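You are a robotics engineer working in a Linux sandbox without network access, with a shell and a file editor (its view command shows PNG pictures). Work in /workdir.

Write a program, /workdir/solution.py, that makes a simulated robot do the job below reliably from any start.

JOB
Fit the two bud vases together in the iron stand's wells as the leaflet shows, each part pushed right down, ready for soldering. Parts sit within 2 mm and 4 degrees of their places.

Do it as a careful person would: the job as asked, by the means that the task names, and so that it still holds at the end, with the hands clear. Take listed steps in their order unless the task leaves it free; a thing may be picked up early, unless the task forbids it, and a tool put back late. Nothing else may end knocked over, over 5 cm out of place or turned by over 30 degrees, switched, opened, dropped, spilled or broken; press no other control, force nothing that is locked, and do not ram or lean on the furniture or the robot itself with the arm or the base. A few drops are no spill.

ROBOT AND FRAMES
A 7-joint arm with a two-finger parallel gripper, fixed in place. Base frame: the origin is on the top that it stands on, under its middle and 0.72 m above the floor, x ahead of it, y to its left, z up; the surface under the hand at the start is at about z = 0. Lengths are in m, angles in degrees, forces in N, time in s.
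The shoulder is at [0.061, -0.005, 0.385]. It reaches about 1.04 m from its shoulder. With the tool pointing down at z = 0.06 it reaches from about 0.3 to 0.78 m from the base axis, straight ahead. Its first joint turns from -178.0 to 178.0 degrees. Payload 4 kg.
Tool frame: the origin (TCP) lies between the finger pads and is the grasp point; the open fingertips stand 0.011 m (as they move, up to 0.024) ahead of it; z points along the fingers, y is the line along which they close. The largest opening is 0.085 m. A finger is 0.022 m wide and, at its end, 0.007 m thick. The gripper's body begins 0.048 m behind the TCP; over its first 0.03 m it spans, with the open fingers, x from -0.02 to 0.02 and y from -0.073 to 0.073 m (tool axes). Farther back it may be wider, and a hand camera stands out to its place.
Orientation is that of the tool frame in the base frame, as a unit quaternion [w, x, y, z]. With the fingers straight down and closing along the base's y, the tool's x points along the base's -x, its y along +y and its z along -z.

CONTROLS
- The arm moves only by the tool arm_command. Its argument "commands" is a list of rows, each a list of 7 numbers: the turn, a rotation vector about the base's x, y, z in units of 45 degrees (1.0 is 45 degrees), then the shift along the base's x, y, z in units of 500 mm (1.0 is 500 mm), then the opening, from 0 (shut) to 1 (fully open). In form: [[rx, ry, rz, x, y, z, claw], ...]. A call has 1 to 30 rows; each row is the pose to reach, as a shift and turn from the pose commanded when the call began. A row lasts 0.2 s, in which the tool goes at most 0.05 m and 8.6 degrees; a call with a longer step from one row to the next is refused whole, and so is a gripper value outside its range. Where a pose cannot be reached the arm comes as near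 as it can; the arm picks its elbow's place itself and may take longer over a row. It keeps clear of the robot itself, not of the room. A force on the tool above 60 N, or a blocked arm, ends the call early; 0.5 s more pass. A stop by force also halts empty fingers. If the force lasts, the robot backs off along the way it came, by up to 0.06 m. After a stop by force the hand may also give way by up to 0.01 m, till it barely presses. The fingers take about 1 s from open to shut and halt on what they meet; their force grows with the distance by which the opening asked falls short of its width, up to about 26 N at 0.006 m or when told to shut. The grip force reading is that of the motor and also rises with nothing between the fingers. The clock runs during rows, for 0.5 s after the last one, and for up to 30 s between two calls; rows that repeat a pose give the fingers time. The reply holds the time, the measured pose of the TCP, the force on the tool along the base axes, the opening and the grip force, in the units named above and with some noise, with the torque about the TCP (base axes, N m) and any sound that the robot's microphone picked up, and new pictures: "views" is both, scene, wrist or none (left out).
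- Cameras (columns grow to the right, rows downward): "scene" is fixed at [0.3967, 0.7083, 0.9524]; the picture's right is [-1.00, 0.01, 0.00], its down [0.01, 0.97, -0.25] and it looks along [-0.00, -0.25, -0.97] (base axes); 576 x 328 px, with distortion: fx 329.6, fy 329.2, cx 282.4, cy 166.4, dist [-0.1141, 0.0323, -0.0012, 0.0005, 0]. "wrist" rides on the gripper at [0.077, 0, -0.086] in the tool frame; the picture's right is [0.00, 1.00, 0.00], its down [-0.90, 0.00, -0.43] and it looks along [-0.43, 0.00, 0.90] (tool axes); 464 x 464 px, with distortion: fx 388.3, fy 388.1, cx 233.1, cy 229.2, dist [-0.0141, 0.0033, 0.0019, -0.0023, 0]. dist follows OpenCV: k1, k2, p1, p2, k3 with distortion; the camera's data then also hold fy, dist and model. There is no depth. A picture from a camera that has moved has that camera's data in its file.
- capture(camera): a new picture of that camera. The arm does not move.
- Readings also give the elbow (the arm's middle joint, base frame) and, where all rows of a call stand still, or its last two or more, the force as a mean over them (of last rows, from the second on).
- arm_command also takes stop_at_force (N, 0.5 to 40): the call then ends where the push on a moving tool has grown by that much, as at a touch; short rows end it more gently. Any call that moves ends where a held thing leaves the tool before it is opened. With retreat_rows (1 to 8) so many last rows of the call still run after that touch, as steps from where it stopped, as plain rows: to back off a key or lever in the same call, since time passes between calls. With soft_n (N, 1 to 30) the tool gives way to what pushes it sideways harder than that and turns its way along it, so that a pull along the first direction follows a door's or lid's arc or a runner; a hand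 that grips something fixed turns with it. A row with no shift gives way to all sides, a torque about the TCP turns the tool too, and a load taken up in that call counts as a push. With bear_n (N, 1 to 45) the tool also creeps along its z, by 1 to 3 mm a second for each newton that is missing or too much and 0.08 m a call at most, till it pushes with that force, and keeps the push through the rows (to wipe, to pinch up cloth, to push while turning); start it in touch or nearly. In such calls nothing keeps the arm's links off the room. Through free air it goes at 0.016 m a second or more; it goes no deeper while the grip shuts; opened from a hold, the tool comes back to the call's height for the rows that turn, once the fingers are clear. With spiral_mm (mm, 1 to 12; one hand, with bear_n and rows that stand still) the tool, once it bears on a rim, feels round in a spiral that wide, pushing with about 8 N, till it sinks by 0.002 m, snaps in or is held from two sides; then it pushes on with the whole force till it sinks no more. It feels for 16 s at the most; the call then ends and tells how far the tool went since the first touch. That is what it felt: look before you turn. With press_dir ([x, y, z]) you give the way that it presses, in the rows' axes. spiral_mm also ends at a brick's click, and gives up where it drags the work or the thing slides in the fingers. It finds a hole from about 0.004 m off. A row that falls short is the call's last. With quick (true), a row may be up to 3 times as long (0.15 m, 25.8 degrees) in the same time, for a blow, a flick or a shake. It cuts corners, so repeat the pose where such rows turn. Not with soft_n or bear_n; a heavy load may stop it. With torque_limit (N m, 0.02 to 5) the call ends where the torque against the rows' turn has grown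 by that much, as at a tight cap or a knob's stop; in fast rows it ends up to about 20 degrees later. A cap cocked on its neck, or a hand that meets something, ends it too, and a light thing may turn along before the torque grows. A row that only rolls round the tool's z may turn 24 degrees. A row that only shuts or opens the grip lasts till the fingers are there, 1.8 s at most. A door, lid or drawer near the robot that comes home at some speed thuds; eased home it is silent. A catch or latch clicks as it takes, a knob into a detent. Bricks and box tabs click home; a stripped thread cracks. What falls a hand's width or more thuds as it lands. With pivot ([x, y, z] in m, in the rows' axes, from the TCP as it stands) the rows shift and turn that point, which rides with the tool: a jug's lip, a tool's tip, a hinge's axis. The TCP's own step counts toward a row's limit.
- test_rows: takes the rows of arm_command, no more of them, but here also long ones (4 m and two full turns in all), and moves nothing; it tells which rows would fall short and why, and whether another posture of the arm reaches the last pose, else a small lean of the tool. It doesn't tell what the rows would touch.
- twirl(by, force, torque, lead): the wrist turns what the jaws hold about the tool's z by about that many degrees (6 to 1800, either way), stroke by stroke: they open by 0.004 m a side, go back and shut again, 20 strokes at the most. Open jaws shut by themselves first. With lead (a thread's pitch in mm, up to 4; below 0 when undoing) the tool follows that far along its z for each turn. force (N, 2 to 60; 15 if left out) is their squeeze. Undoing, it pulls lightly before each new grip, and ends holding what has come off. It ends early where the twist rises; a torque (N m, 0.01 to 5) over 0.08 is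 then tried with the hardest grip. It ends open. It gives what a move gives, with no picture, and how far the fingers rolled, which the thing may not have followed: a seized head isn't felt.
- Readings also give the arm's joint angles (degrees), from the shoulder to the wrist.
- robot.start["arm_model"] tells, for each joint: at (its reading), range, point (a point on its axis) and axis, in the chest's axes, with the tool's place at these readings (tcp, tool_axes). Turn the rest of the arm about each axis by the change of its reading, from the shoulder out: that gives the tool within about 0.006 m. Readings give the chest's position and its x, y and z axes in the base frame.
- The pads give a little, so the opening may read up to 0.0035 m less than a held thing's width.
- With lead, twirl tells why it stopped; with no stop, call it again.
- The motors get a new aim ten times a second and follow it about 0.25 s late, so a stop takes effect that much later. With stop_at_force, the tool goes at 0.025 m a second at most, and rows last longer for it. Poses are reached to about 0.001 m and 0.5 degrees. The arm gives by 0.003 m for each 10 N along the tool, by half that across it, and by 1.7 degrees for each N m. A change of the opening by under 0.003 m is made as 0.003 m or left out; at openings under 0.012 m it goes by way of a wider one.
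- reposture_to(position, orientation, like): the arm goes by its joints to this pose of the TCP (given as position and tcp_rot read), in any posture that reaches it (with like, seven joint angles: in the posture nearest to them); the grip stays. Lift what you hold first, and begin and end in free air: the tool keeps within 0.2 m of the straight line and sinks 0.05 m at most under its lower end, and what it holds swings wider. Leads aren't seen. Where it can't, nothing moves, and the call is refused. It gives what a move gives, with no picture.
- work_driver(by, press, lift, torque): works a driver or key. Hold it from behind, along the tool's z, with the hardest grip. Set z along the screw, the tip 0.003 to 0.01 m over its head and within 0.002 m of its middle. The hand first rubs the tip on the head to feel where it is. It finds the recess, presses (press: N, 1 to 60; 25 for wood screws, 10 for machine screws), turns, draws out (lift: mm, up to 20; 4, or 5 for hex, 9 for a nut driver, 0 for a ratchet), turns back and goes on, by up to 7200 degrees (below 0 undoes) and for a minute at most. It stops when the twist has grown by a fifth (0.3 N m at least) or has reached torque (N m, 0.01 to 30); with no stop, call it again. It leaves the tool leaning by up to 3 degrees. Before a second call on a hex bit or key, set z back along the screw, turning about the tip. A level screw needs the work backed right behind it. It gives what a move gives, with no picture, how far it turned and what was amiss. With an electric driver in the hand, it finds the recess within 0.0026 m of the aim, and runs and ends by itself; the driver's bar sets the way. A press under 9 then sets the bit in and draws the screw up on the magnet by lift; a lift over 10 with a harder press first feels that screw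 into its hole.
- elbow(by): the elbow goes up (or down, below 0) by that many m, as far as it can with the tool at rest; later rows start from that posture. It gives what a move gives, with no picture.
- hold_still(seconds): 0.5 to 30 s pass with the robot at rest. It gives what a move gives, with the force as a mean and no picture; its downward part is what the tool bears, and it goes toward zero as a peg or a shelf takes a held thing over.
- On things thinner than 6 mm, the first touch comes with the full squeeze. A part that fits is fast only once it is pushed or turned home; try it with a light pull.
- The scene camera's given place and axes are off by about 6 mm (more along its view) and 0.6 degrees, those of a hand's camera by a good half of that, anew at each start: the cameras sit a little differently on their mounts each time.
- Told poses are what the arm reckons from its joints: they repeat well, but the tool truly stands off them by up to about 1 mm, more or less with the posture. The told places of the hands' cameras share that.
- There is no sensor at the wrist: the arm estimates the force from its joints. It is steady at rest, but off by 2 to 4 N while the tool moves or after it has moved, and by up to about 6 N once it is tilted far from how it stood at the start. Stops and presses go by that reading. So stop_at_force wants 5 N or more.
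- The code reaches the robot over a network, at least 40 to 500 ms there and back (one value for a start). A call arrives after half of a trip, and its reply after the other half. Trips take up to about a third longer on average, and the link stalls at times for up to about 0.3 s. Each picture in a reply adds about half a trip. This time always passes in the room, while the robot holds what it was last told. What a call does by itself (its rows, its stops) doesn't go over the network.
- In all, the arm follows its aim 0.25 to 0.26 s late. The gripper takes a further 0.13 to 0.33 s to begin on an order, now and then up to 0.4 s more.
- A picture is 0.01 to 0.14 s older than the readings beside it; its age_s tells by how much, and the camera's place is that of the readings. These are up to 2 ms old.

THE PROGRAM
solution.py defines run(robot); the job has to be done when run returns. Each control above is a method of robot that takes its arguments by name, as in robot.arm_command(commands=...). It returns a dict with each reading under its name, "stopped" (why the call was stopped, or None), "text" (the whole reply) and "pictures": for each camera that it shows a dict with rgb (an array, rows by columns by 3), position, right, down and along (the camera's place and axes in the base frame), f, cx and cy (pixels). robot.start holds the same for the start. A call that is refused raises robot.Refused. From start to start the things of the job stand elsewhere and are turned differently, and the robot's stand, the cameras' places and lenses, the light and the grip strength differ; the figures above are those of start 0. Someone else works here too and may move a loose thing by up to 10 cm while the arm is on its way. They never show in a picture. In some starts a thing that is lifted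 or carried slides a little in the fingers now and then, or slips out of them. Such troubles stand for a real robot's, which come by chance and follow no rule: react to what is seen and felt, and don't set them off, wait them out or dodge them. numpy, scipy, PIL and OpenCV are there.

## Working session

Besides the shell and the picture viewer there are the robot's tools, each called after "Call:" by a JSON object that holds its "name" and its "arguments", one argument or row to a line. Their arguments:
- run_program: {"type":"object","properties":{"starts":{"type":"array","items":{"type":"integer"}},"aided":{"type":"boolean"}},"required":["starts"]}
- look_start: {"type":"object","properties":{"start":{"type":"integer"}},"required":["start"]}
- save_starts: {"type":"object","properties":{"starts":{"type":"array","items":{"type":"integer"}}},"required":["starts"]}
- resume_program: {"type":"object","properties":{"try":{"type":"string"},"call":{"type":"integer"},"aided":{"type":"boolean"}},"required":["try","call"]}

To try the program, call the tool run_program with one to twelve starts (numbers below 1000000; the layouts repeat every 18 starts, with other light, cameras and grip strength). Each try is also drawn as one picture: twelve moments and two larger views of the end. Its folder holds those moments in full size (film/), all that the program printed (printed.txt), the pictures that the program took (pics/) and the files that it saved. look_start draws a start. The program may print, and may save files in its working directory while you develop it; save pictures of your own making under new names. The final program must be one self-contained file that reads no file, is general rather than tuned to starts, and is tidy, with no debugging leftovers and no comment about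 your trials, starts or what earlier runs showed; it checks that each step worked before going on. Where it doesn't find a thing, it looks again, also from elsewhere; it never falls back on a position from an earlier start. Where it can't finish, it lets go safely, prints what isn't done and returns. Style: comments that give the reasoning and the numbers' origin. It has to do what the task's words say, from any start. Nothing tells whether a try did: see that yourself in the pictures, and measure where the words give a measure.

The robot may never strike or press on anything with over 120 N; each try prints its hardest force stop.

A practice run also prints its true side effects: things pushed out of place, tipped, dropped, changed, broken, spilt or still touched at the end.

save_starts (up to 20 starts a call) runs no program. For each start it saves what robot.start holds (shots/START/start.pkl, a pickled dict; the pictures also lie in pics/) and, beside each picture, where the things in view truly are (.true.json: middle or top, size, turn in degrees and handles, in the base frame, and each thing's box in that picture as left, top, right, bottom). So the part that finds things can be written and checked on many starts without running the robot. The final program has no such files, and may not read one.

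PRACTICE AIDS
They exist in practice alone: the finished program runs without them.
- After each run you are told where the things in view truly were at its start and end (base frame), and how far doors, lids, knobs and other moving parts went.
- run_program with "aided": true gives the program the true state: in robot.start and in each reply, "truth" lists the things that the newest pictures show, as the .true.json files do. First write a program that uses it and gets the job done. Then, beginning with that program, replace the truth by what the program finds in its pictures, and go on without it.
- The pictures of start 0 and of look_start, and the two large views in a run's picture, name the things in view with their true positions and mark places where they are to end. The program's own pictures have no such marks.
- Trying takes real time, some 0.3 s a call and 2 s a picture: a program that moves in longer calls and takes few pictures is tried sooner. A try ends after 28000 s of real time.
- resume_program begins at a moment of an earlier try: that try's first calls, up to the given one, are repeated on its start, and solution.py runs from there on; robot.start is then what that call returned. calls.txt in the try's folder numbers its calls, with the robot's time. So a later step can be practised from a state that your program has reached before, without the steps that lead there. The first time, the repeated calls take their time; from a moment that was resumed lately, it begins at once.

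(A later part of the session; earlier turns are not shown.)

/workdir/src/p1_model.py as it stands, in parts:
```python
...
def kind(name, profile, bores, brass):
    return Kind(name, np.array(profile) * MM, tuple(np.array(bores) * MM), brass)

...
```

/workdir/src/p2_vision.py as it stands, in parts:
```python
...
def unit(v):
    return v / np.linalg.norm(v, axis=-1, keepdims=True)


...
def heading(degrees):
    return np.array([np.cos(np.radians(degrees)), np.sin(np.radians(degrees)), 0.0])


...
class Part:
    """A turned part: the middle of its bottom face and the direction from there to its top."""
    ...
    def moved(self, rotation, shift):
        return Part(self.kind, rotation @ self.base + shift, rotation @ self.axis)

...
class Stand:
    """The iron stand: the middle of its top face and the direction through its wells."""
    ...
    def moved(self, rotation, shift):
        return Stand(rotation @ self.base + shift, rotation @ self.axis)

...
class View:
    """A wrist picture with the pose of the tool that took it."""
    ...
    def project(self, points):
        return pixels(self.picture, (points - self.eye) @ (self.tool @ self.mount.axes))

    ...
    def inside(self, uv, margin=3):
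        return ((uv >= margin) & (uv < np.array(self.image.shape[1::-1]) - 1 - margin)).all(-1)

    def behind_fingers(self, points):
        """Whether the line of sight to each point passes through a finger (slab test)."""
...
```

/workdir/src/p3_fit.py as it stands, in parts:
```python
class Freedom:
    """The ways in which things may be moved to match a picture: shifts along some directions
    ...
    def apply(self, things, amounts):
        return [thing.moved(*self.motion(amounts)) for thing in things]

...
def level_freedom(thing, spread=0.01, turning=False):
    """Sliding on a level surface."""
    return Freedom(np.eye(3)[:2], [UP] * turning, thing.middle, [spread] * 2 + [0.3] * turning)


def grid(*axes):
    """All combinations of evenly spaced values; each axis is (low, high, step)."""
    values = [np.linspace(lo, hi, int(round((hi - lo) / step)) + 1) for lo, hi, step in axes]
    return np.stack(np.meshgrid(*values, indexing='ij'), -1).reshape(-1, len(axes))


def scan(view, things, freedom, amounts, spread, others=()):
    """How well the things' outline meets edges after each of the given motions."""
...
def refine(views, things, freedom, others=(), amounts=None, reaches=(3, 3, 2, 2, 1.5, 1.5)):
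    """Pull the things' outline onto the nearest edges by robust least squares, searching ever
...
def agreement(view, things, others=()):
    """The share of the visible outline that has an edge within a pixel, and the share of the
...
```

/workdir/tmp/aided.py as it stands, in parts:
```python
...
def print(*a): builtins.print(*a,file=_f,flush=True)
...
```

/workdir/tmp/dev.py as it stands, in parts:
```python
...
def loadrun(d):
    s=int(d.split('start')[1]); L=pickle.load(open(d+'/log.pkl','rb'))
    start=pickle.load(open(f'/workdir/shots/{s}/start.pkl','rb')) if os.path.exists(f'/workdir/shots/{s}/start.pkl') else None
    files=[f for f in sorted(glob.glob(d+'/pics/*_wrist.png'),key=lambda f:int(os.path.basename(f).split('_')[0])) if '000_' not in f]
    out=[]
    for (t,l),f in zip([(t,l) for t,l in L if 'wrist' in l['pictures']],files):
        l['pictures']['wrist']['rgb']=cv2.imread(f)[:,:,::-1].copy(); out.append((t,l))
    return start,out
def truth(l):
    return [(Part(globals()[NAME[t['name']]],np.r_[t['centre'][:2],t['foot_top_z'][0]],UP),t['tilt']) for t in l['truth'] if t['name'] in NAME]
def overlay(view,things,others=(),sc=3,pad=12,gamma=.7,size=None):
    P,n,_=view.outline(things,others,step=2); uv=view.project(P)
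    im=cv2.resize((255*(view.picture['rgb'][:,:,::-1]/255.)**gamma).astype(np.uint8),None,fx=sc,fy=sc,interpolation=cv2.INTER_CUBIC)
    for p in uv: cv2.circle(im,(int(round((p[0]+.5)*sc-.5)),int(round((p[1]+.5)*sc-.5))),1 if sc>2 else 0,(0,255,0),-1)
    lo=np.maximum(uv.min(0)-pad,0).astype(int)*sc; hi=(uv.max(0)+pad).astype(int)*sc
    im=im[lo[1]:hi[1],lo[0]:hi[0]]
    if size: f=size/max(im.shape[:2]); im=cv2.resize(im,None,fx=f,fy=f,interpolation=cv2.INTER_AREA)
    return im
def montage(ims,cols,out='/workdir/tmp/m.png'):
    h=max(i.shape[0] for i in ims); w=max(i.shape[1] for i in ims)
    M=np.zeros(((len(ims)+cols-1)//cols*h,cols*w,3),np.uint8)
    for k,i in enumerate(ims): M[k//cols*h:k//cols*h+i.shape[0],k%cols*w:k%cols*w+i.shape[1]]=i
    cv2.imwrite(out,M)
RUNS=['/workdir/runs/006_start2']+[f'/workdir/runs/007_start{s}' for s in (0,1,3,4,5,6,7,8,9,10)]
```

View /workdir/tmp/m.png

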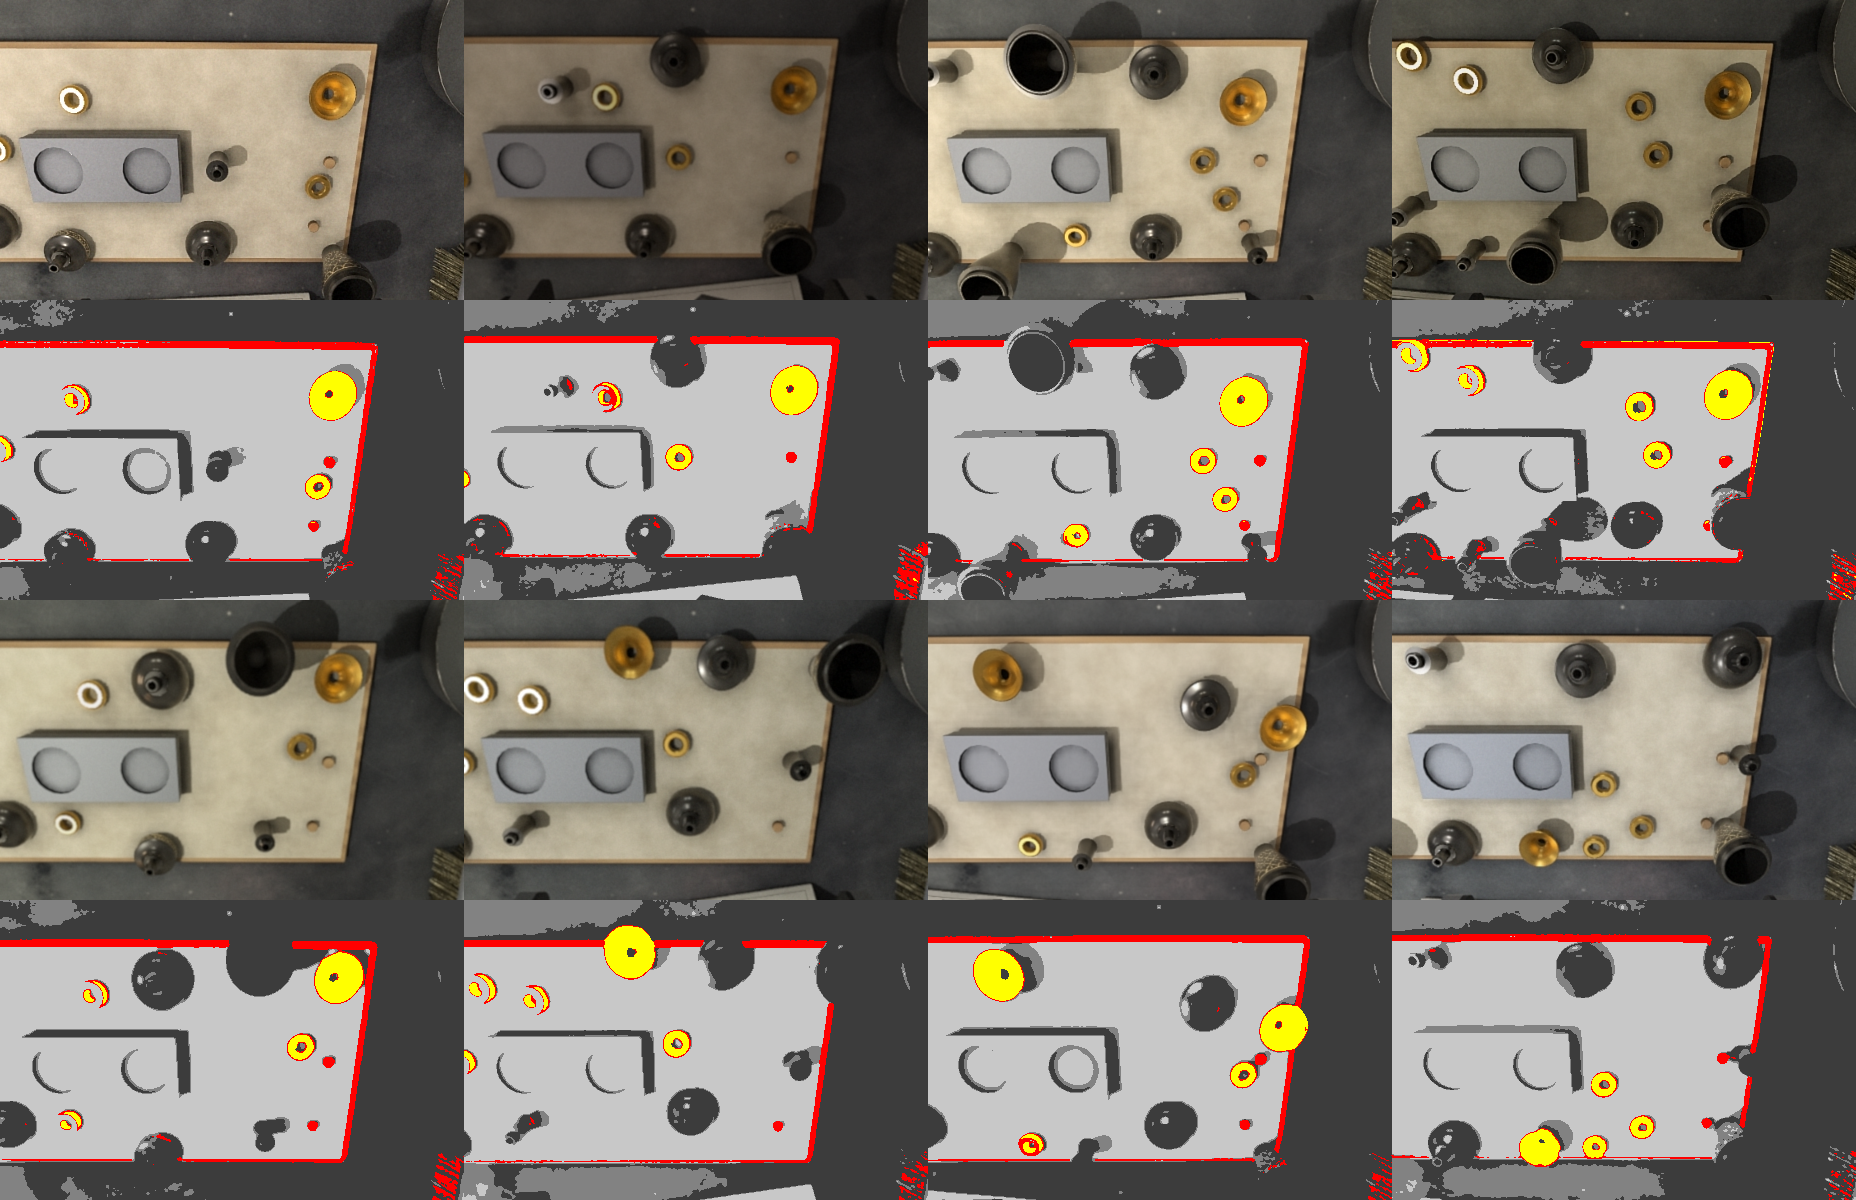

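```bash
cd /workdir && cat > src/p4_find.py <<'EOF'


def brass_share(view, part):
    """The share of the part's picture that is brass-coloured. Blue is under half of red on
    brass, about 0.8 of it on the board and more still on the grey metal."""
    heights, angles = grid((0.15, 0.85, 0.1), (0, 6, 0.5)).T
    heights = heights * part.kind.height
    radii = 0.8 * np.interp(heights, *part.kind.profile.T[::-1])
    e1 = unit(np.cross(part.axis, view.eye - part.base))
    e2 = np.cross(part.axis, e1)
    points = part.at(heights[:, None]) + radii[:, None] * (
        np.outer(np.cos(angles), e1) + np.outer(np.sin(angles), e2))
    uv = view.project(points)
    u, v = np.round(uv[view.inside(uv) & ~view.behind_fingers(points)]).astype(int).T
    red, _, blue = view.image[v, u].T
    return np.mean(blue < 0.55 * red - 3) if len(u) else 0.0


def likeness(views, part, others=()):
    """How much the pictures look like this part in this pose, from 0 to 1: the agreement of its
    edges where it is in sight, marked down for the wrong colour."""
    total, weight = 0.0, 0.15                       # a mere glimpse counts for little
    for view in views:
        agreed, in_sight = agreement(view, [part], others)
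        if agreed:
            brass = brass_share(view, part)
            colour = np.clip(brass / 0.25 if part.kind.brass else (0.6 - brass) / 0.3, 0, 1)
            total, weight = total + in_sight ** 2 * agreed * colour, weight + in_sight ** 2
    return total / weight


def upright(kind, place):
    return Part(kind, place, UP)


TILE = 0.04     # an outline worked out for a tile's middle is good for the whole tile


def search(views, templates, places, others=(), keep=8):
    """Try each template (a part resting at the origin) on the tiles around the given places.
    Returns the best few matches, refined in all the views, as (likeness, part)."""
    shifts = grid(*[(-TILE / 2, TILE / 2, 2.5 * MM)] * 2)
    hits = []
    for view in views:
        for place in places[view.inside(view.project(places), 10)]:
            for template in templates:
                part = template.moved(np.eye(3), place)
                freedom = level_freedom(part)
                scores = scan(view, [part], freedom, shifts, 2)
                part, = freedom.apply([part], shifts[scores.argmax()])
                hits.append((scores.max(), part))
    tried, matches = [], []
    for _, part in sorted(hits, key=lambda hit: -hit[0]):
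        if all(np.linalg.norm(part.base - t.base) > 5 * MM or part.axis @ t.axis < 0.9 for t in tried):
            tried.append(part)
            part, = refine(views, [part], level_freedom(part, turning=True), others)
            matches.append((likeness(views, part, others), part))
            if len(matches) == keep:
                break
    return matches
EOF
cat > tmp/t5.py <<'EOF'
exec(open('/workdir/tmp/dev.py').read())
cal=pickle.load(open('/workdir/tmp/cal.pkl','rb'))
for d in RUNS:
    start,L=loadrun(d); m=cal[d]
    t=[t for t in L[0][1]['truth'] if 'stand' in t['name']][0]
    st=Stand(np.r_[t['centre'][:2],STAND_TOP],heading(t['yaw']))
    g=grid((-.26,.26,.04),(-.1,.1,.04)); P=st.base*[1,1,0]+g[:,:1]*st.axis+g[:,1:]*np.cross(UP,st.axis)+UP*BOARD_TOP
    V=[View(l,m) for t,l in L[:3]]
    T={tuple(p.base):p for t,l in L[:3] for p,_ in truth(l)}.values()
    t0=time.time(); line=''
    for k in KINDS:
        M=search(V,[upright(k,np.zeros(3))],P,keep=14)
        good=[];bad=[]
        for p in T:
            if p.kind is k:
                c=[(s,np.linalg.norm(q.base-p.base)) for s,q in M if np.linalg.norm(q.base-p.base)<.003]
                good.append('%.2f'%max(c)[0] if c else 'MISS')
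        bad=[(s,min(T,key=lambda p:np.linalg.norm(q.base-p.base)),q) for s,q in M if all(np.linalg.norm(q.base-p.base)>.003 or p.kind is not k for p in T)]
        b1=max([b[0] for b in bad if np.linalg.norm(b[1].base-b[2].base)<b[1].kind.radius+k.radius],default=0)
        b2=max([b[0] for b in bad if np.linalg.norm(b[1].base-b[2].base)>=b[1].kind.radius+k.radius],default=0)
        line+=f' {k.name} {" ".join(good)} ({b1:.2f} {b2:.2f})'
    print(d[-7:],line,round(time.time()-t0,1))
EOF
python3 tmp/t5.py
```

```text
_start2  foot 0.56 0.67 (0.46 0.42) bead 0.66 0.62 0.73 0.62 (0.00 0.00) belly 0.57 0.72 (0.27 0.22) shoulder 0.64 0.73 (0.51 0.30) neck 0.69 0.74 (0.56 0.00) mouth 0.71 0.68 (0.00 0.00) 6.4
_start0  foot 0.47 0.53 (0.40 0.35) bead 0.62 0.61 0.59 0.67 (0.00 0.00) belly 0.51 0.51 (0.23 0.19) shoulder 0.51 0.54 (0.38 0.20) neck 0.33 0.54 (0.41 0.00) mouth 0.66 0.76 (0.00 0.00) 6.2
_start1  foot 0.61 0.61 (0.41 0.00) bead 0.68 0.75 MISS 0.80 (0.51 0.00) belly 0.65 0.66 (0.27 0.19) shoulder 0.66 0.69 (0.55 0.00) neck 0.66 0.71 (0.54 0.00) mouth 0.77 0.74 (0.01 0.00) 6.5
_start3  foot 0.64 0.65 (0.49 0.00) bead 0.76 0.74 0.73 0.76 (0.03 0.00) belly 0.61 0.46 (0.37 0.24) shoulder 0.66 0.68 (0.47 0.00) neck 0.71 0.73 (0.57 0.00) mouth 0.77 0.72 (0.00 0.00) 6.3
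_start4  foot 0.39 0.53 (0.41 0.24) bead 0.68 0.50 0.60 0.23 (0.50 0.00) belly 0.30 0.48 (0.27 0.17) shoulder 0.57 0.57 (0.43 0.00) neck 0.70 0.55 (0.46 0.00) mouth 0.72 0.75 (0.00 0.00) 6.3
_start5  foot 0.48 0.53 (0.37 0.22) bead 0.48 0.53 0.40 0.53 (0.21 0.00) belly 0.49 0.54 (0.23 0.22) shoulder 0.53 0.56 (0.46 0.20) neck 0.57 0.62 (0.47 0.00) mouth 0.73 0.74 (0.21 0.00) 6.0
_start6  foot 0.57 0.64 (0.39 0.39) bead 0.69 0.71 0.59 0.50 (0.00 0.00) belly 0.50 0.58 (0.24 0.18) shoulder 0.62 0.65 (0.51 0.00) neck 0.67 0.59 (0.53 0.00) mouth 0.76 0.75 (0.00 0.00) 7.0
_start7  foot 0.57 0.58 (0.45 0.00) bead 0.69 0.58 MISS 0.69 (0.52 0.00) belly 0.57 0.57 (0.29 0.22) shoulder 0.60 0.65 (0.53 0.00) neck 0.63 0.75 (0.49 0.00) mouth 0.76 0.74 (0.26 0.00) 7.0
_start8  foot 0.49 0.60 (0.39 0.39) bead 0.65 0.66 0.56 0.70 (0.00 0.00) belly 0.53 0.64 (0.32 0.22) shoulder 0.58 0.63 (0.47 0.00) neck 0.68 0.66 (0.46 0.00) mouth 0.69 0.73 (0.00 0.00) 6.5
_start9  foot 0.62 0.67 (0.48 0.00) bead 0.76 MISS 0.81 0.69 (0.64 0.00) belly 0.60 0.74 (0.25 0.24) shoulder 0.68 0.70 (0.53 0.00) neck 0.72 0.78 (0.59 0.00) mouth 0.77 0.75 (0.25 0.00) 5.9
start10  foot 0.46 0.57 (0.39 0.00) bead 0.50 0.59 0.59 0.69 (0.03 0.00) belly 0.44 0.48 (0.27 0.17) shoulder 0.53 0.57 (0.49 0.00) neck 0.56 0.59 (0.46 0.00) mouth 0.77 0.62 (0.00 0.00) 6.4
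```

```bash
cd /workdir && python3 - <<'EOF'
s=open('src/p4_find.py').read()
s=s.replace('''def upright(kind''','''def locate(views, part, others=(), span=8 * MM):
    """Follow a part that rests near where it is thought to be: the best of a grid of shifts,
    then refined. A lying part may also have rolled round a little."""
    freedom = level_freedom(part, turning=True)
    turns = (-0.2, 0.2, 0.1) if 10 < part.lean < 170 else (0, 0, 1)
    amounts = grid((-span, span, MM), (-span, span, MM), turns)
    scores = sum(scan(view, [part], freedom, amounts, 1, others) for view in views)
    return refine(views, [part], freedom, others, amounts[scores.argmax()], (2, 2, 1.5))[0]


def upright(kind''')
s=s.replace("part, = refine(views, [part], level_freedom(part, turning=True), others)","part = locate(views, part, others)")
open('src/p4_find.py','w').write(s)
s=open('tmp/t5.py').read()
s=s.replace("""        line+=""","""        b2=max([b[0] for b in bad if np.linalg.norm(b[1].base-b[2].base)>=b[1].kind.radius+k.radius and abs((b[2].base-st.base)@st.axis)>.07],default=0)
        allm+=M
        line+=""").replace("line=''","line='';allm=[]")
s+='''    for p in T:
        c=sorted([(s,q.kind.name,np.linalg.norm(q.base-p.base)) for s,q in allm if np.linalg.norm(q.base-p.base)<p.kind.radius+q.kind.radius],reverse=True)
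        r=[x for x in c if x[1]==p.kind.name and x[2]<.003][:1]; w=[x for x in c if x[1]!=p.kind.name or x[2]>=.003][:1]
        if not r or (w and w[0][0]>r[0][0]-.06): print('      close',p.kind.name,r,w)
'''
open('tmp/t5.py','w').write(s)
EOF
python3 tmp/t5.py
```

```text
_start2  foot 0.56 0.67 (0.46 0.36) bead 0.67 0.62 0.71 0.61 (0.00 0.00) belly 0.57 0.72 (0.25 0.00) shoulder 0.64 0.73 (0.52 0.30) neck 0.69 0.74 (0.55 0.00) mouth 0.71 0.67 (0.00 0.00) 6.3
      close foot [(np.float64(0.5603342350596568), 'foot', np.float64(0.0014064349190143477))] [(np.float64(0.5159140281949932), 'shoulder', np.float64(0.001116994934250043))]
_start0  foot 0.47 0.53 (0.40 0.35) bead 0.62 0.62 0.59 0.69 (0.00 0.00) belly 0.52 0.51 (0.22 0.00) shoulder 0.52 0.54 (0.38 0.00) neck 0.63 0.54 (0.41 0.00) mouth 0.67 0.76 (0.00 0.00) 6.0
_start1  foot 0.61 0.62 (0.44 0.00) bead 0.67 0.76 0.68 0.80 (0.00 0.00) belly 0.62 0.66 (0.27 0.00) shoulder 0.66 0.69 (0.57 0.00) neck 0.66 0.71 (0.54 0.00) mouth 0.78 0.73 (0.00 0.00) 6.2
      close foot [(np.float64(0.6210795793049383), 'foot', np.float64(0.0007921668833417721))] [(np.float64(0.5653231902342684), 'shoulder', np.float64(0.0009338647917289013))]
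_start3  foot 0.64 0.65 (0.44 0.00) bead 0.75 0.74 0.74 0.79 (0.00 0.00) belly 0.61 0.66 (0.36 0.00) shoulder 0.66 0.68 (0.58 0.00) neck 0.70 0.73 (0.59 0.00) mouth 0.77 0.72 (0.00 0.00) 5.7
_start4  foot 0.39 0.54 (0.37 0.00) bead MISS 0.50 0.61 0.23 (0.47 0.00) belly 0.53 0.48 (0.30 0.00) shoulder 0.58 0.58 (0.41 0.00) neck 0.70 0.55 (0.46 0.00) mouth 0.72 0.75 (0.00 0.00) 5.9
      close foot [(np.float64(0.3885689841530567), 'foot', np.float64(0.0010412897106470878))] [(np.float64(0.3903044405149525), 'neck', np.float64(0.0003236465487778019))]
      close bead [] [(np.float64(0.47179760778320023), 'bead', np.float64(0.003966450065015078))]
      close bead [(np.float64(0.23359684231232683), 'bead', np.float64(0.001022564185693307))] [(np.float64(0.36034326721752374), 'neck', np.float64(0.007881328557069765))]
_start5  foot 0.49 0.53 (0.37 0.22) bead 0.65 0.53 0.40 0.54 (0.00 0.00) belly 0.49 0.54 (0.23 0.21) shoulder 0.54 0.56 (0.46 0.18) neck 0.58 0.62 (0.48 0.00) mouth 0.73 0.73 (0.22 0.00) 6.1
      close foot [(np.float64(0.5349077559953885), 'foot', np.float64(0.0017174235182697793))] [(np.float64(0.47564816438207763), 'neck', np.float64(0.0015379980851802598))]
      close bead [(np.float64(0.4046875422974962), 'bead', np.float64(0.0014464437292097591))] [(np.float64(0.4100811524861059), 'neck', np.float64(0.005133650586272764))]
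_start6  foot 0.57 0.64 (0.38 0.00) bead 0.68 0.70 0.59 0.50 (0.00 0.00) belly 0.50 0.58 (0.24 0.00) shoulder 0.62 0.65 (0.50 0.00) neck 0.67 0.59 (0.47 0.00) mouth 0.76 0.75 (0.00 0.00) 6.2
_start7  foot 0.57 0.58 (0.38 0.00) bead 0.69 0.58 0.68 0.69 (0.00 0.00) belly 0.56 0.57 (0.28 0.00) shoulder 0.60 0.66 (0.54 0.00) neck 0.63 0.74 (0.52 0.00) mouth 0.76 0.74 (0.33 0.00) 6.3
      close foot [(np.float64(0.5802521239161902), 'foot', np.float64(0.00044786695262232255))] [(np.float64(0.54027380613613), 'shoulder', np.float64(0.0010294514474522315))]
_start8  foot 0.49 0.60 (0.41 0.00) bead 0.65 0.66 0.56 0.70 (0.00 0.00) belly 0.53 0.64 (0.26 0.22) shoulder 0.58 0.65 (0.47 0.00) neck 0.68 0.66 (0.46 0.00) mouth 0.70 0.73 (0.00 0.00) 5.7
_start9  foot 0.62 0.67 (0.45 0.00) bead 0.76 0.80 0.81 0.69 (0.00 0.00) belly 0.60 0.74 (0.25 0.00) shoulder 0.68 0.71 (0.53 0.00) neck 0.72 0.78 (0.60 0.00) mouth 0.77 0.74 (0.27 0.00) 6.0
      close foot [(np.float64(0.6167830733504099), 'foot', np.float64(0.0005241956064941179))] [(np.float64(0.5578724481335589), 'neck', np.float64(0.0010129227745981919))]
start10  foot 0.47 0.57 (0.38 0.45) bead 0.51 0.59 0.61 0.69 (0.03 0.00) belly 0.44 0.48 (0.27 0.00) shoulder 0.54 0.56 (0.50 0.00) neck 0.55 0.59 (0.49 0.00) mouth 0.78 0.62 (0.00 0.00) 6.1
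```

```bash
cd /workdir && cat > tmp/t6.py <<'EOF'
exec(open('/workdir/tmp/dev.py').read())
cal=pickle.load(open('/workdir/tmp/cal.pkl','rb'))
d=RUNS[4]
start,L=loadrun(d); m=cal[d]
V=[View(l,m) for t,l in L[:3]]
T={tuple(p.base):p for t,l in L[:3] for p,_ in truth(l)}.values()
ims=[]
for p in T:
    if p.kind in(BEAD,FOOT):
        for v in V:
            a,s=agreement(v,[p])
            if s>.5:
                im=overlay(v,[p],sc=8,size=300); cv2.putText(im,'%.2f %.2f b%.2f'%(a,s,brass_share(v,p)),(5,20),0,.7,(0,255,255),2); ims.append(im)
montage(ims,6)
EOF
python3 tmp/t6.py
```

```text
(no output)
```

View /workdir/tmp/m.png

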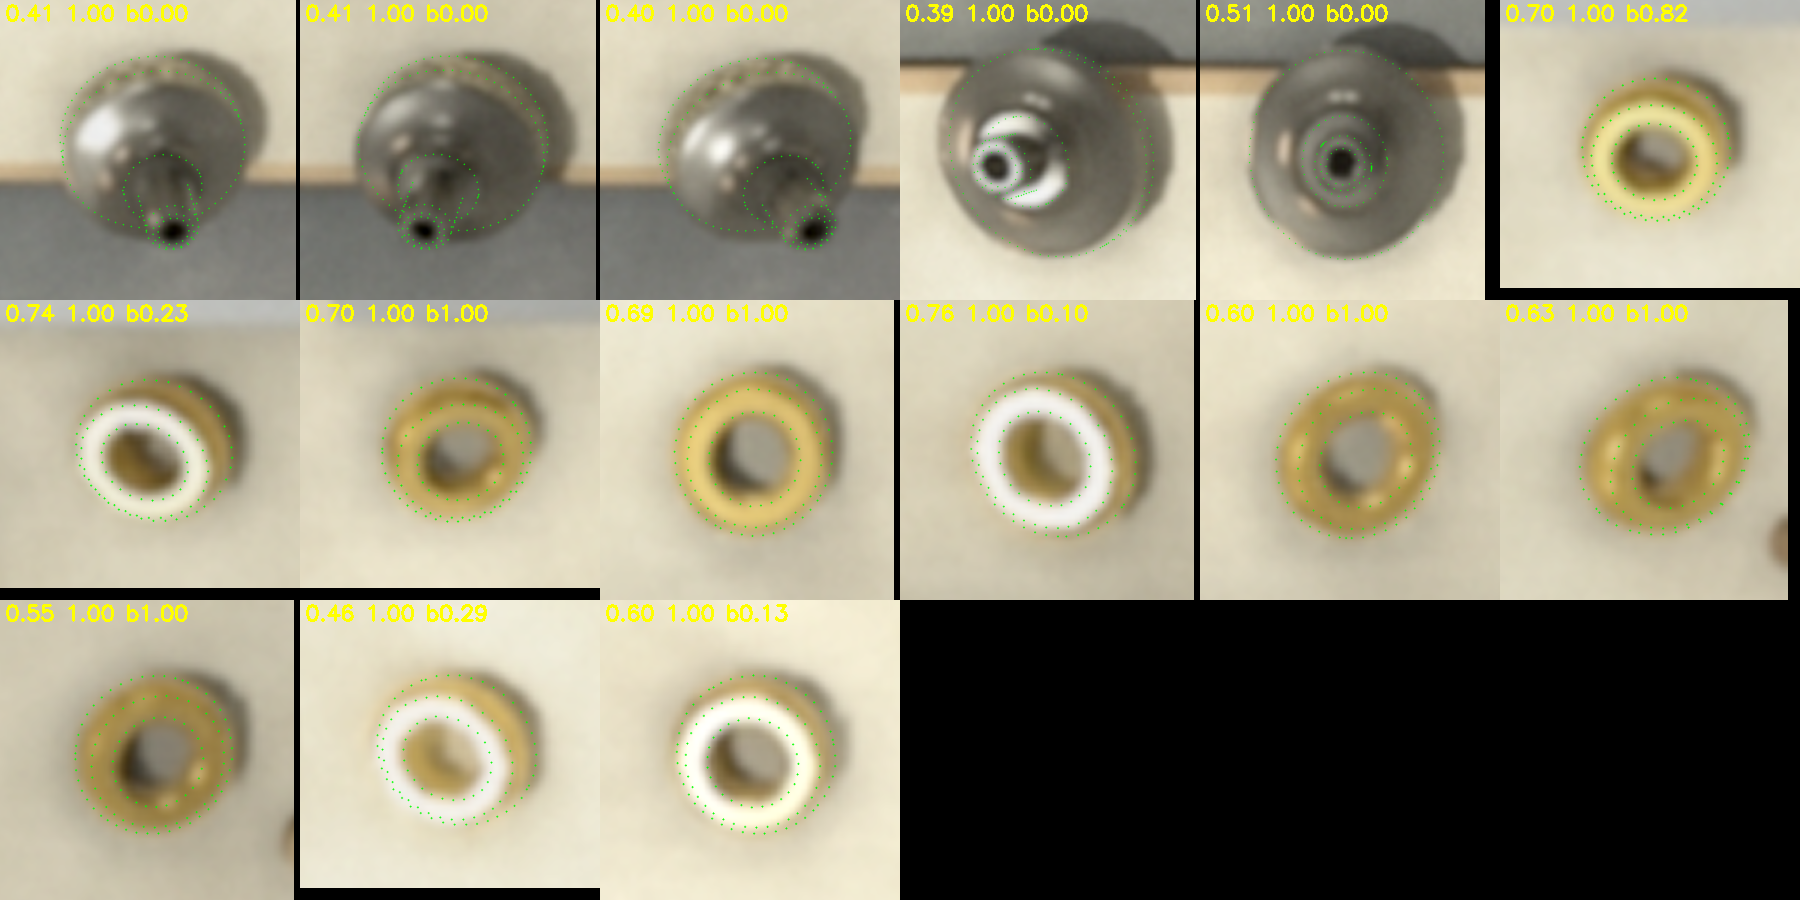

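```bash
cd /workdir && cat > tmp/t7.py <<'EOF'
exec(open('/workdir/tmp/dev.py').read())
cal=pickle.load(open('/workdir/tmp/cal.pkl','rb'))
import collections
K={k.name:k for k in KINDS}
E=collections.defaultdict(list); ims=[]
def inhand(view,part,pivot_h,others=()):
    x,y=view.tool[:,0],view.tool[:,1]; xl=unit(np.cross(y,-UP))
    fr=Freedom([xl,-UP,y],[y],part.at(pivot_h),[1.5*MM,5*MM,.5*MM,.05])
    am=grid((-.003,.003,.001),(-.002,.022,.001),(0,0,1),(-.2,.2,.05))
    sc=scan(view,[part],fr,am,1,others)-0.004*((am/fr.spreads)**2).sum(1)**.5
    return refine([view],[part],fr,others,am[sc.argmax()],(2,2,1.5,1.5))[0]
GH={'foot':.038,'bead':.005,'belly':.071,'shoulder':.039,'neck':.03,'mouth':.0267}
for d in RUNS[1:]:
    start,L=loadrun(d); m=cal[d]
    for t,l in L:
        if ' ' not in t: continue
        name,ph=t.split(); v=View(l,m); T=truth(l)
        c=[(p,ti) for p,ti in T if p.kind is K[name]]
        if not c: continue
        p,ti=min(c,key=lambda x:np.linalg.norm(x[0].at(GH[name])[:2]-v.tcp[:2])+.1*abs(x[0].base[2]-v.tcp[2]))
        oth=[q for q,_ in T if q is not p]
        if ph=='look' and ti==0 and np.linalg.norm(p.base[:2]-v.tcp[:2])<.01:
            q=locate([v],p,oth); h=round((v.tcp[2]-p.at(GH[name])[2])/.05)
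            E[name,'look%d'%h].append([*(v.tool.T@(q.base-p.base)*1e3),0,likeness([v],q,oth)]); last=q
        if ph=='grip' and l['width']>.005 and ti==0:
            q=locate([v],last,oth,span=.003); ref=q.moved(v.tool.T,-v.tool.T@v.tcp); e0=v.tool.T@(q.base-p.base)
            E[name,ph].append([*(e0*1e3),0,likeness([v],q,oth)])
        if ph in('lifted','over','hover') and l['width']>.005 and ti<10:
            g=ref.moved(v.tool,v.tcp); q=inhand(v,g,GH[name]); e=v.tool.T@(q.base-p.base)
            E[name,ph].append([*(e*1e3),q.lean-ti,likeness([v],q)])
            if max(abs(e[:2]))>.002 or abs(e[2])>.003 or abs(q.lean-ti)>3: print(d[-7:],t,l['time_s'],e*1e3,'moved',v.tool.T@(q.base-g.base)*1e3,round(q.lean,1),ti,round(likeness([v],q),2)); ims.append(overlay(v,[q],sc=3,size=300))
for k in sorted(E):
    e=np.array(E[k]); print(k,len(e),'mean',e.mean(0).round(2),'sd',e.std(0).round(2),'min like %.2f'%e[:,4].min())
montage(ims[:24],6)
for s in range(18):
    st=pickle.load(open(f'shots/{s}/start.pkl','rb')); print(s,st['position'],st['tcp_rot'],st['joint angles'])
EOF
python3 tmp/t7.py
```

```text
_start0 foot hover 50.4 [ 3.948 -0.592  1.266] moved [ 3.643 -0.36   1.068] 4.8 0 0.49
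_start0 foot hover 103.7 [ 4.317  0.243 -3.425] moved [ 3.895  0.082 -2.623] 2.3 0 0.37
_start0 shoulder lifted 319.9 [-2.249 -0.458 -1.422] moved [-1.866  0.107 -2.02 ] 3.7 0 0.38
_start1 foot lifted 34.6 [-2.444 -0.315  0.792] moved [-1.572 -0.211  0.494] 1.7 0 0.48
_start1 foot lifted 51.4 [-2.962 -0.167  0.184] moved [-1.531  0.106  0.477] 1.4 0 0.48
_start1 foot over 56.0 [-2.594 -0.296 -0.625] moved [-1.321  0.073 -0.728] 2.0 0 0.48
_start1 foot hover 57.8 [ 2.86   0.08  -2.359] moved [ 3.951  0.089 -2.461] 2.5 0 0.44
_start1 foot lifted 79.6 [-2.907  0.11  -0.198] moved [-2.613 -0.031  0.402] 2.6 0 0.34
_start1 foot over 85.1 [-1.86  0.39 -3.78] moved [-2.256  0.156 -1.079] 5.3 0 0.37
_start1 foot hover 86.9 [ 2.419 -0.039 -2.105] moved [ 2.127 -0.037  0.895] 1.2 0 0.48
_start3 foot lifted 37.8 [-2.394 -0.926 -0.394] moved [-1.512 -0.027  0.006] 2.0 0 0.53
_start3 foot hover 45.5 [ 4.583 -0.206 -2.705] moved [ 4.516  0.078 -2.504] 3.0 0 0.49
_start3 foot lifted 68.5 [-3.831 -1.182  0.607] moved [-3.477 -0.009  0.808] 3.3 0 0.42
_start3 foot hover 76.2 [ 3.018  0.189 -2.275] moved [ 3.579  0.031 -2.373] 2.2 0 0.45
_start3 belly over 172.6 [ 2.987 -0.055 -1.586] moved [ 1.362 -0.029 -0.59 ] 0.7 0 0.48
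_start3 belly hover 174.5 [ 2.948 -0.129  0.213] moved [ 2.045 -0.07   0.911] 1.7 0 0.47
_start4 foot lifted 40.9 [-2.585 -0.453  1.254] moved [-2.083 -0.008  0.952] 1.6 0 0.39
_start4 foot lifted 62.3 [-3.95  -1.098  1.166] moved [-3.31  -0.161  1.261] 2.8 0 0.4
_start4 foot over 71.6 [-1.152 -0.534 -4.714] moved [-1.66  -0.11  -4.511] 5.7 0 0.41
_start4 foot hover 73.7 [ 3.305  0.422 -1.842] moved [ 3.248  0.127 -1.241] 2.7 0 0.41
_start4 bead lifted 134.4 [-2.541 -0.862  3.295] moved [-2.509 -0.123  2.778] 0.9 0 0.53
_start4 belly hover 216.4 [ 2.846 -0.35  -0.336] moved [ 2.978 -0.019 -0.537] 1.7 0 0.4
_start5 foot over 44.2 [-2.532 -1.015 -2.373] moved [-2.024 -0.134 -1.974] 4.1 0 0.31
_start5 foot hover 46.0 [ 5.04  -1.738  0.939] moved [ 4.854 -0.228  1.337] 6.9 0 0.38
_start5 foot lifted 70.6 [-2.304  0.153  1.735] moved [-0.442 -0.013  1.54 ] 0.8 0 0.4
_start5 foot hover 77.0 [ 3.772  0.564 -2.962] moved [ 4.567 -0.11  -2.662] 2.9 0 0.38
_start5 bead lifted 99.4 [-2.575 -0.616  0.452] moved [-0.563 -0.034  0.351] 1.2 0 0.66
_start5 bead lifted 132.9 [-2.224 -0.174  0.13 ] moved [-0.087 -0.044  0.112] 0.2 0 0.6
_start6 foot lifted 43.7 [-2.296 -0.758 -2.392] moved [-1.815 -0.197 -2.395] 6.0 0 0.38
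_start6 foot hover 53.0 [ 4.563  0.213 -1.671] moved [ 4.597  0.108 -0.97 ] 3.5 0 0.49
_start6 foot lifted 80.2 [-4.017 -0.941  0.759] moved [-3.196 -0.009  1.151] 2.7 0 0.4
_start6 foot hover 89.5 [ 3.152  0.064 -2.007] moved [ 3.917  0.071 -2.011] 2.6 0 0.4
_start6 belly hover 205.9 [ 2.69  -0.226  0.528] moved [1.841 0.034 0.628] 1.4 0 0.43
_start6 shoulder lifted 297.0 [-3.172 -1.276 -0.412] moved [-2.414 -0.122  0.701] 3.0 0 0.37
_start6 shoulder lifted 360.5 [-1.492 -0.807 -1.283] moved [-1.582  0.06  -1.776] 3.4 0 0.39
_start7 foot over 42.8 [-2.292  0.407  0.887] moved [-2.052 -0.112  0.986] 1.3 0 0.47
_start7 foot hover 44.6 [3.085 0.737 1.197] moved [2.696 0.022 1.294] 4.4 0 0.5
_start7 foot lifted 67.5 [-2.741  0.631  1.093] moved [-3.117 -0.054  0.993] 2.7 0 0.38
_start7 foot hover 75.2 [ 3.776  0.545 -2.187] moved [ 3.907 -0.022 -2.087] 2.5 0 0.4
_start7 belly hover 171.8 [2.467 1.061 0.21 ] moved [2.367 0.072 0.313] 1.8 0 0.45
_start8 foot lifted 41.6 [-3.913 -0.114  1.669] moved [-3.466 -0.115  1.768] 2.3 0 0.42
_start8 foot over 49.4 [-3.318 -0.189  1.493] moved [-2.694 -0.09   1.291] 2.0 0 0.38
_start8 foot hover 51.5 [3.415 0.08  2.541] moved [ 3.533 -0.111  2.541] 6.6 0 0.51
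_start8 foot lifted 77.6 [-2.281 -0.187  0.434] moved [-1.408  0.057  0.332] 1.5 0 0.5
_start8 foot over 84.0 [-2.354  0.427  0.466] moved [-1.323  0.101  0.063] 1.6 0 0.49
_start8 foot hover 86.2 [2.578 0.428 0.056] moved [ 3.471  0.094 -0.047] 3.9 0 0.48
_start8 belly hover 194.7 [ 2.198  0.144 -0.423] moved [2.553 0.039 0.277] 1.9 0 0.45
_start8 shoulder lifted 259.0 [-2.959  0.026 -0.457] moved [-2.525  0.141 -0.659] 3.4 0 0.4
_start8 neck hover 456.0 [4.475 0.017 2.026] moved [5.146 0.009 3.721] 9.3 0 0.47
_start8 mouth over 532.8 [-2.765 -0.961  0.126] moved [-1.808  0.123  2.022] 0.5 6 0.33
_start8 mouth hover 534.9 [-2.625 -1.169  0.341] moved [-1.755  0.084  2.139] 0.7 6 0.32
_start9 foot lifted 50.4 [-2.4    0.447 -0.227] moved [-1.543 -0.124  0.371] 1.9 0 0.51
_start9 foot hover 58.0 [ 2.055 -0.067  1.635] moved [ 2.694 -0.006  1.533] 4.0 0 0.5
_start9 foot lifted 80.7 [-2.581 -0.114 -2.783] moved [-2.416  0.118 -2.583] 4.9 0 0.4
_start9 foot hover 88.3 [ 3.785 -0.093 -3.036] moved [ 4.26   0.055 -3.036] 2.2 0 0.44
_start9 belly hover 183.3 [2.052 0.622 0.346] moved [1.989 0.075 0.948] 1.7 0 0.5
start10 foot lifted 45.1 [-3.224  0.413 -0.094] moved [-0.898  0.08   0.109] 2.7 0 0.42
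start10 foot hover 54.3 [ 3.339 -0.191  1.149] moved [4.53  0.327 1.153] 4.2 0 0.44
start10 foot hover 90.9 [ 2.931 -0.533 -1.934] moved [ 3.711 -0.125 -1.436] 3.3 0 0.32
start10 neck hover 441.4 [6.455 0.558 1.581] moved [ 6.551 -0.113  1.479] 10.3 0 0.34
('bead', 'grip') 36 mean [-0.37 -0.23  0.03  0.    0.65] sd [0.62 0.59 0.17 0.   0.05] min like 0.53
('bead', 'hover') 36 mean [ 0.04 -0.03 -0.41  0.67  0.7 ] sd [0.59 0.49 0.34 0.48 0.04] min like 0.61
('bead', 'lifted') 36 mean [-0.52 -0.23  0.18  0.62  0.66] sd [0.83 0.54 0.75 0.64 0.06] min like 0.53
('bead', 'look0') 36 mean [-0.25 -0.35  0.    0.    0.66] sd [0.62 0.56 0.06 0.   0.06] min like 0.52
('bead', 'look1') 36 mean [-0.11 -0.26  0.    0.    0.66] sd [0.54 0.54 0.05 0.   0.08] min like 0.52
('bead', 'look3') 36 mean [-0.11 -0.29 -0.    0.    0.65] sd [0.53 0.5  0.07 0.   0.1 ] min like 0.36
('bead', 'over') 36 mean [-0.4   0.04  0.05  0.52  0.71] sd [0.6  0.47 0.38 0.4  0.06] min like 0.57
('belly', 'grip') 17 mean [-0.04 -0.05  0.    0.    0.38] sd [0.53 0.39 0.   0.   0.06] min like 0.27
('belly', 'hover') 17 mean [ 1.26  0.17 -0.41  0.95  0.43] sd [1.09 0.45 0.54 0.69 0.05] min like 0.30
('belly', 'lifted') 17 mean [ 0.56 -0.02 -0.34  0.31  0.42] sd [0.6  0.45 0.51 0.17 0.05] min like 0.30
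('belly', 'look0') 17 mean [-0.17 -0.19  0.    0.    0.45] sd [0.38 0.46 0.   0.   0.05] min like 0.35
('belly', 'look1') 17 mean [-0.14 -0.14  0.    0.    0.52] sd [0.35 0.48 0.   0.   0.05] min like 0.44
('belly', 'look2') 19 mean [-0.19 -0.18  0.    0.    0.56] sd [0.45 0.46 0.   0.   0.05] min like 0.49
('belly', 'over') 17 mean [ 0.64  0.11 -0.72  0.39  0.43] sd [0.78 0.41 0.47 0.22 0.05] min like 0.30
('foot', 'grip') 22 mean [-0.64 -0.12  0.    0.    0.4 ] sd [0.62 0.69 0.   0.   0.05] min like 0.30
('foot', 'hover') 20 mean [ 3.34 -0.02 -1.03  3.36  0.44] sd [0.95 0.54 1.8  1.46 0.05] min like 0.32
('foot', 'lifted') 22 mean [-2.45 -0.23  0.36  2.11  0.42] sd [1.   0.55 1.11 1.38 0.05] min like 0.34
('foot', 'look0') 22 mean [-0.46 -0.17  0.    0.    0.48] sd [0.64 0.48 0.   0.   0.04] min like 0.41
('foot', 'look1') 22 mean [-0.62 -0.23 -0.    0.    0.42] sd [0.74 0.48 0.   0.   0.06] min like 0.33
('foot', 'look3') 23 mean [-0.92 -0.25 -0.    0.    0.43] sd [0.71 0.48 0.   0.   0.07] min like 0.33
('foot', 'over') 20 mean [-1.46 -0.05 -0.35  1.8   0.44] sd [0.84 0.48 1.58 1.62 0.05] min like 0.31
('mouth', 'grip') 16 mean [-0.17 -0.26 -0.    0.    0.64] sd [0.4  0.42 0.   0.   0.05] min like 0.55
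('mouth', 'hover') 16 mean [ 0.06 -0.04 -0.43  0.03  0.62] sd [0.91 0.41 0.39 1.43 0.08] min like 0.32
('mouth', 'lifted') 16 mean [ 0.03 -0.28 -0.19  0.21  0.65] sd [0.48 0.47 0.36 0.08 0.04] min like 0.58
('mouth', 'look0') 16 mean [-0.24 -0.42 -0.    0.    0.7 ] sd [0.45 0.4  0.   0.   0.04] min like 0.63
('mouth', 'look1') 16 mean [-0.16 -0.38 -0.    0.    0.67] sd [0.44 0.41 0.   0.   0.05] min like 0.58
('mouth', 'look2') 16 mean [-0.11 -0.42 -0.    0.    0.64] sd [0.46 0.3  0.   0.   0.03] min like 0.58
('mouth', 'over') 16 mean [-0.25 -0.13 -0.23 -0.14  0.62] sd [0.82 0.49 0.34 1.43 0.08] min like 0.33
('neck', 'grip') 16 mean [-0.19 -0.34  0.03  0.    0.51] sd [0.5  0.5  0.09 0.   0.04] min like 0.45
('neck', 'hover') 16 mean [ 1.05 -0.12 -0.55  1.44  0.53] sd [1.73 0.39 0.97 3.17 0.07] min like 0.34
('neck', 'lifted') 16 mean [ 0.21 -0.35 -0.61  0.16  0.54] sd [0.58 0.52 0.44 0.28 0.05] min like 0.46
('neck', 'look0') 16 mean [-0.29 -0.15  0.03  0.    0.63] sd [0.54 0.47 0.08 0.   0.04] min like 0.57
('neck', 'look1') 16 mean [-0.07 -0.12  0.01  0.    0.67] sd [0.46 0.47 0.04 0.   0.04] min like 0.60
('neck', 'look2') 16 mean [ 0.02 -0.07  0.01  0.    0.64] sd [0.47 0.48 0.04 0.   0.05] min like 0.53
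('neck', 'over') 16 mean [ 0.13 -0.08 -0.81  0.28  0.56] sd [0.66 0.55 0.36 0.34 0.03] min like 0.50
('shoulder', 'grip') 17 mean [-0.24 -0.31 -0.    0.    0.49] sd [0.43 0.51 0.   0.   0.05] min like 0.40
('shoulder', 'hover') 16 mean [ 0.4   0.09 -1.33  0.53  0.54] sd [0.62 0.4  0.41 0.33 0.03] min like 0.49
('shoulder', 'lifted') 17 mean [-0.57 -0.26 -0.93  1.31  0.47] sd [1.21 0.6  0.58 1.27 0.06] min like 0.37
('shoulder', 'look0') 17 mean [-0.12 -0.2  -0.    0.    0.56] sd [0.33 0.55 0.   0.   0.05] min like 0.47
('shoulder', 'look1') 17 mean [-0.09 -0.27 -0.    0.    0.58] sd [0.27 0.49 0.   0.   0.06] min like 0.47
('shoulder', 'look3') 17 mean [ 0.03 -0.19 -0.    0.    0.58] sd [0.31 0.51 0.   0.   0.06] min like 0.46
('shoulder', 'over') 16 mean [ 0.3   0.01 -1.63  0.73  0.54] sd [0.59 0.49 0.5  0.32 0.04] min like 0.46
0 [0.4887, 0.2373, 0.2705] [0.0, 0.001, 1.0, 0.001] [12.4, 34.6, -26.3, 88.8, 16.7, 60.6, 137.0]
1 [0.0227, 0.4591, 0.3149] [0.0, 0.001, 1.0, 0.0] [89.6, 25.6, -7.1, 91.2, 3.5, 63.4, 82.3]
2 [0.5396, 0.0652, 0.3156] [0.001, 0.0, 1.0, 0.0] [-25.0, 40.4, -58.2, 85.2, 35.0, 73.8, 143.2]
3 [0.1063, 0.5074, 0.3169] [0.0, 0.0, 1.0, 0.0] [80.7, 31.5, -6.5, 80.7, 3.6, 67.9, 92.4]
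4 [0.5227, 0.1494, 0.2609] [0.001, -0.001, 1.0, 0.0] [-7.5, 38.9, -42.0, 90.1, 28.5, 62.1, 138.2]
5 [0.4783, 0.1256, 0.2548] [-0.001, -0.001, 1.0, 0.0] [-12.7, 34.7, -44.6, 100.3, 28.4, 57.0, 137.3]
6 [0.4307, 0.0971, 0.2575] [0.0, 0.0, 1.0, 0.0] [-20.7, 29.7, -49.7, 110.0, 28.1, 53.2, 137.3]
7 [0.4453, 0.1919, 0.3163] [0.0, 0.0, 1.0, 0.0] [1.3, 25.9, -36.2, 96.1, 16.8, 63.4, 137.7]
8 [0.2761, 0.3348, 0.3617] [0.0, 0.0, 1.0, 0.0] [52.8, 15.1, -5.3, 97.5, 1.5, 67.5, 121.5]
9 [0.4904, -0.2341, 0.3161] [0.0, 0.0, 1.0, 0.0] [-11.3, 30.1, 27.6, 86.0, -14.6, 67.5, -138.7]
10 [0.5072, -0.1253, 0.301] [0.0, -0.001, 1.0, 0.0] [16.9, 33.1, 51.6, 93.4, -27.6, 67.2, -138.7]
11 [0.1304, 0.4149, 0.3399] [0.0, 0.0, 1.0, 0.001] [75.7, 19.1, -6.0, 96.2, 2.1, 64.8, 97.7]
12 [0.3413, 0.3244, 0.2747] [0.0, 0.0, 1.0, 0.0] [42.3, 25.0, -9.2, 101.0, 4.7, 54.4, 126.6]
13 [0.4646, -0.0145, 0.359] [0.001, 0.0, 1.0, 0.0] [-49.5, 50.7, -96.1, 95.3, 50.3, 91.3, 131.5]
14 [0.4983, 0.2777, 0.3106] [0.0, 0.0, 1.0, 0.0] [20.6, 34.5, -19.9, 78.8, 12.0, 68.8, 138.4]
15 [0.0535, 0.4309, 0.3506] [0.0, 0.0, 1.0, 0.0] [86.8, 19.8, -5.3, 92.9, 1.9, 67.4, 87.4]
16 [0.4516, 0.0886, 0.3598] [0.001, 0.0, 1.0, 0.0] [-33.4, 31.8, -71.7, 95.9, 31.2, 75.3, 136.0]
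17 [0.4992, 0.1005, 0.3142] [0.001, -0.001, 1.0, 0.0] [-23.4, 36.9, -59.8, 92.1, 33.4, 70.5, 137.3]
```

```bash
cd /workdir && cat > tmp/t8.py <<'EOF'
exec(open('/workdir/tmp/dev.py').read())
cal=pickle.load(open('/workdir/tmp/cal.pkl','rb'))
ims=[]
for d,times in ((RUNS[3],(37.8,45.5,68.5,76.2)),(RUNS[8],(41.6,51.5,86.2,456.0))):
    start,L=loadrun(d); m=cal[d]
    for t,l in L:
        if l['time_s'] in times:
            v=View(l,m); T=truth(l)
            p,ti=min([x for x in T if x[0].kind.name==t.split()[0]],key=lambda x:np.linalg.norm(x[0].base-v.tcp))
            ims.append(overlay(v,[p],sc=3,size=460,pad=20))
montage(ims,4)
EOF
python3 tmp/t8.py; ls runs/004_start13/pics | head -40; cat tmp/geo.py | head -50
```

```text
000_scene.json
000_scene.png
000_wrist.json
000_wrist.png
005_wrist.json
005_wrist.png
007_wrist.json
007_wrist.png
008_wrist.json
008_wrist.png
010_wrist.json
010_wrist.png
013_wrist.json
013_wrist.png
014_wrist.json
014_wrist.png
015_wrist.json
015_wrist.png
018_wrist.json
018_wrist.png
019_wrist.json
019_wrist.png
021_wrist.json
021_wrist.png
023_wrist.json
023_wrist.png
025_wrist.json
025_wrist.png
027_wrist.json
027_wrist.png
029_wrist.json
029_wrist.png
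030_wrist.json
030_wrist.png
033_wrist.json
033_wrist.png
034_wrist.json
034_wrist.png
037_wrist.json
037_wrist.png
import numpy as np, cv2, json, glob, pickle
from scipy.spatial.transform import Rotation as Rot
from scipy.optimize import least_squares
from scipy.ndimage import map_coordinates
def loadpic(png):
    d=json.load(open(png[:-4]+'.json')); d={k:(np.array(v) if isinstance(v,list) else v) for k,v in d.items()}
    d['rgb']=cv2.imread(png)[:,:,::-1].copy(); return d
def campose(pic,m):
    R=np.stack([pic['right'],pic['down'],pic['along']],1); u,_,vt=np.linalg.svd(R); R=u@vt
    return R@Rot.from_rotvec(m[3:]).as_matrix(), pic['position']+R@m[:3]
def proj(pic,m,P):
    R,C=campose(pic,m); q=(P-C)@R; x=q[...,0]/q[...,2]; y=q[...,1]/q[...,2]
    k1,k2,p1,p2,k3=pic['dist']; r2=x*x+y*y; s=1+r2*(k1+r2*(k2+r2*k3))
    return np.stack([pic['f']*(x*s+2*p1*x*y+p2*(r2+2*x*x))+pic['cx'], pic['fy']*(y*s+p1*(r2+2*y*y)+2*p2*x*y)+pic['cy']],-1)
def edges(pic,uv,n,rng,step=0.25):
    im=pic.setdefault('f32',cv2.GaussianBlur(pic['rgb'].astype(np.float32),(0,0),0.6))
    t=np.arange(-rng-0.5,rng+0.51,step)
    pts=uv[:,None,:]+t[None,:,None]*n[:,None,:]
    v=cv2.remap(im,pts[...,0].astype(np.float32),pts[...,1].astype(np.float32),cv2.INTER_CUBIC)
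    k=int(round(1/step))
    g=np.linalg.norm(v[:,k:]-v[:,:-k],axis=2); tt=(t[k:]+t[:-k])/2
    i=np.argmax(g*np.exp(-0.5*(tt/rng)**2),1); i=np.clip(i,2,len(tt)-3); a=np.arange(len(i))
    gm,g0,gp=g[a,i-2],g[a,i],g[a,i+2]
    off=np.clip(0.5*(gm-gp)/np.minimum(gm-2*g0+gp,-1e-6),-1,1)*2*step
    ok=(uv.min(1)>4)&(uv.max(1)<459)
    return tt[i]+off, g0*ok
def fingermask(uv):
    return (uv[:,1]>280)&(np.abs(uv[:,0]-233)>115)
def draw(pic,uv,sc=3,box=None,col=(0,255,0)):
    im=cv2.resize(pic['rgb'][:,:,::-1],None,fx=sc,fy=sc,interpolation=cv2.INTER_CUBIC)
    for p in uv:
        x,y=int(round((p[0]+.5)*sc-.5)),int(round((p[1]+.5)*sc-.5))
        if 0<=x<im.shape[1] and 0<=y<im.shape[0]: im[y,x]=col
    if box is not None: im=im[int(box[1]*sc):int(box[3]*sc),int(box[0]*sc):int(box[2]*sc)]
    return im
```

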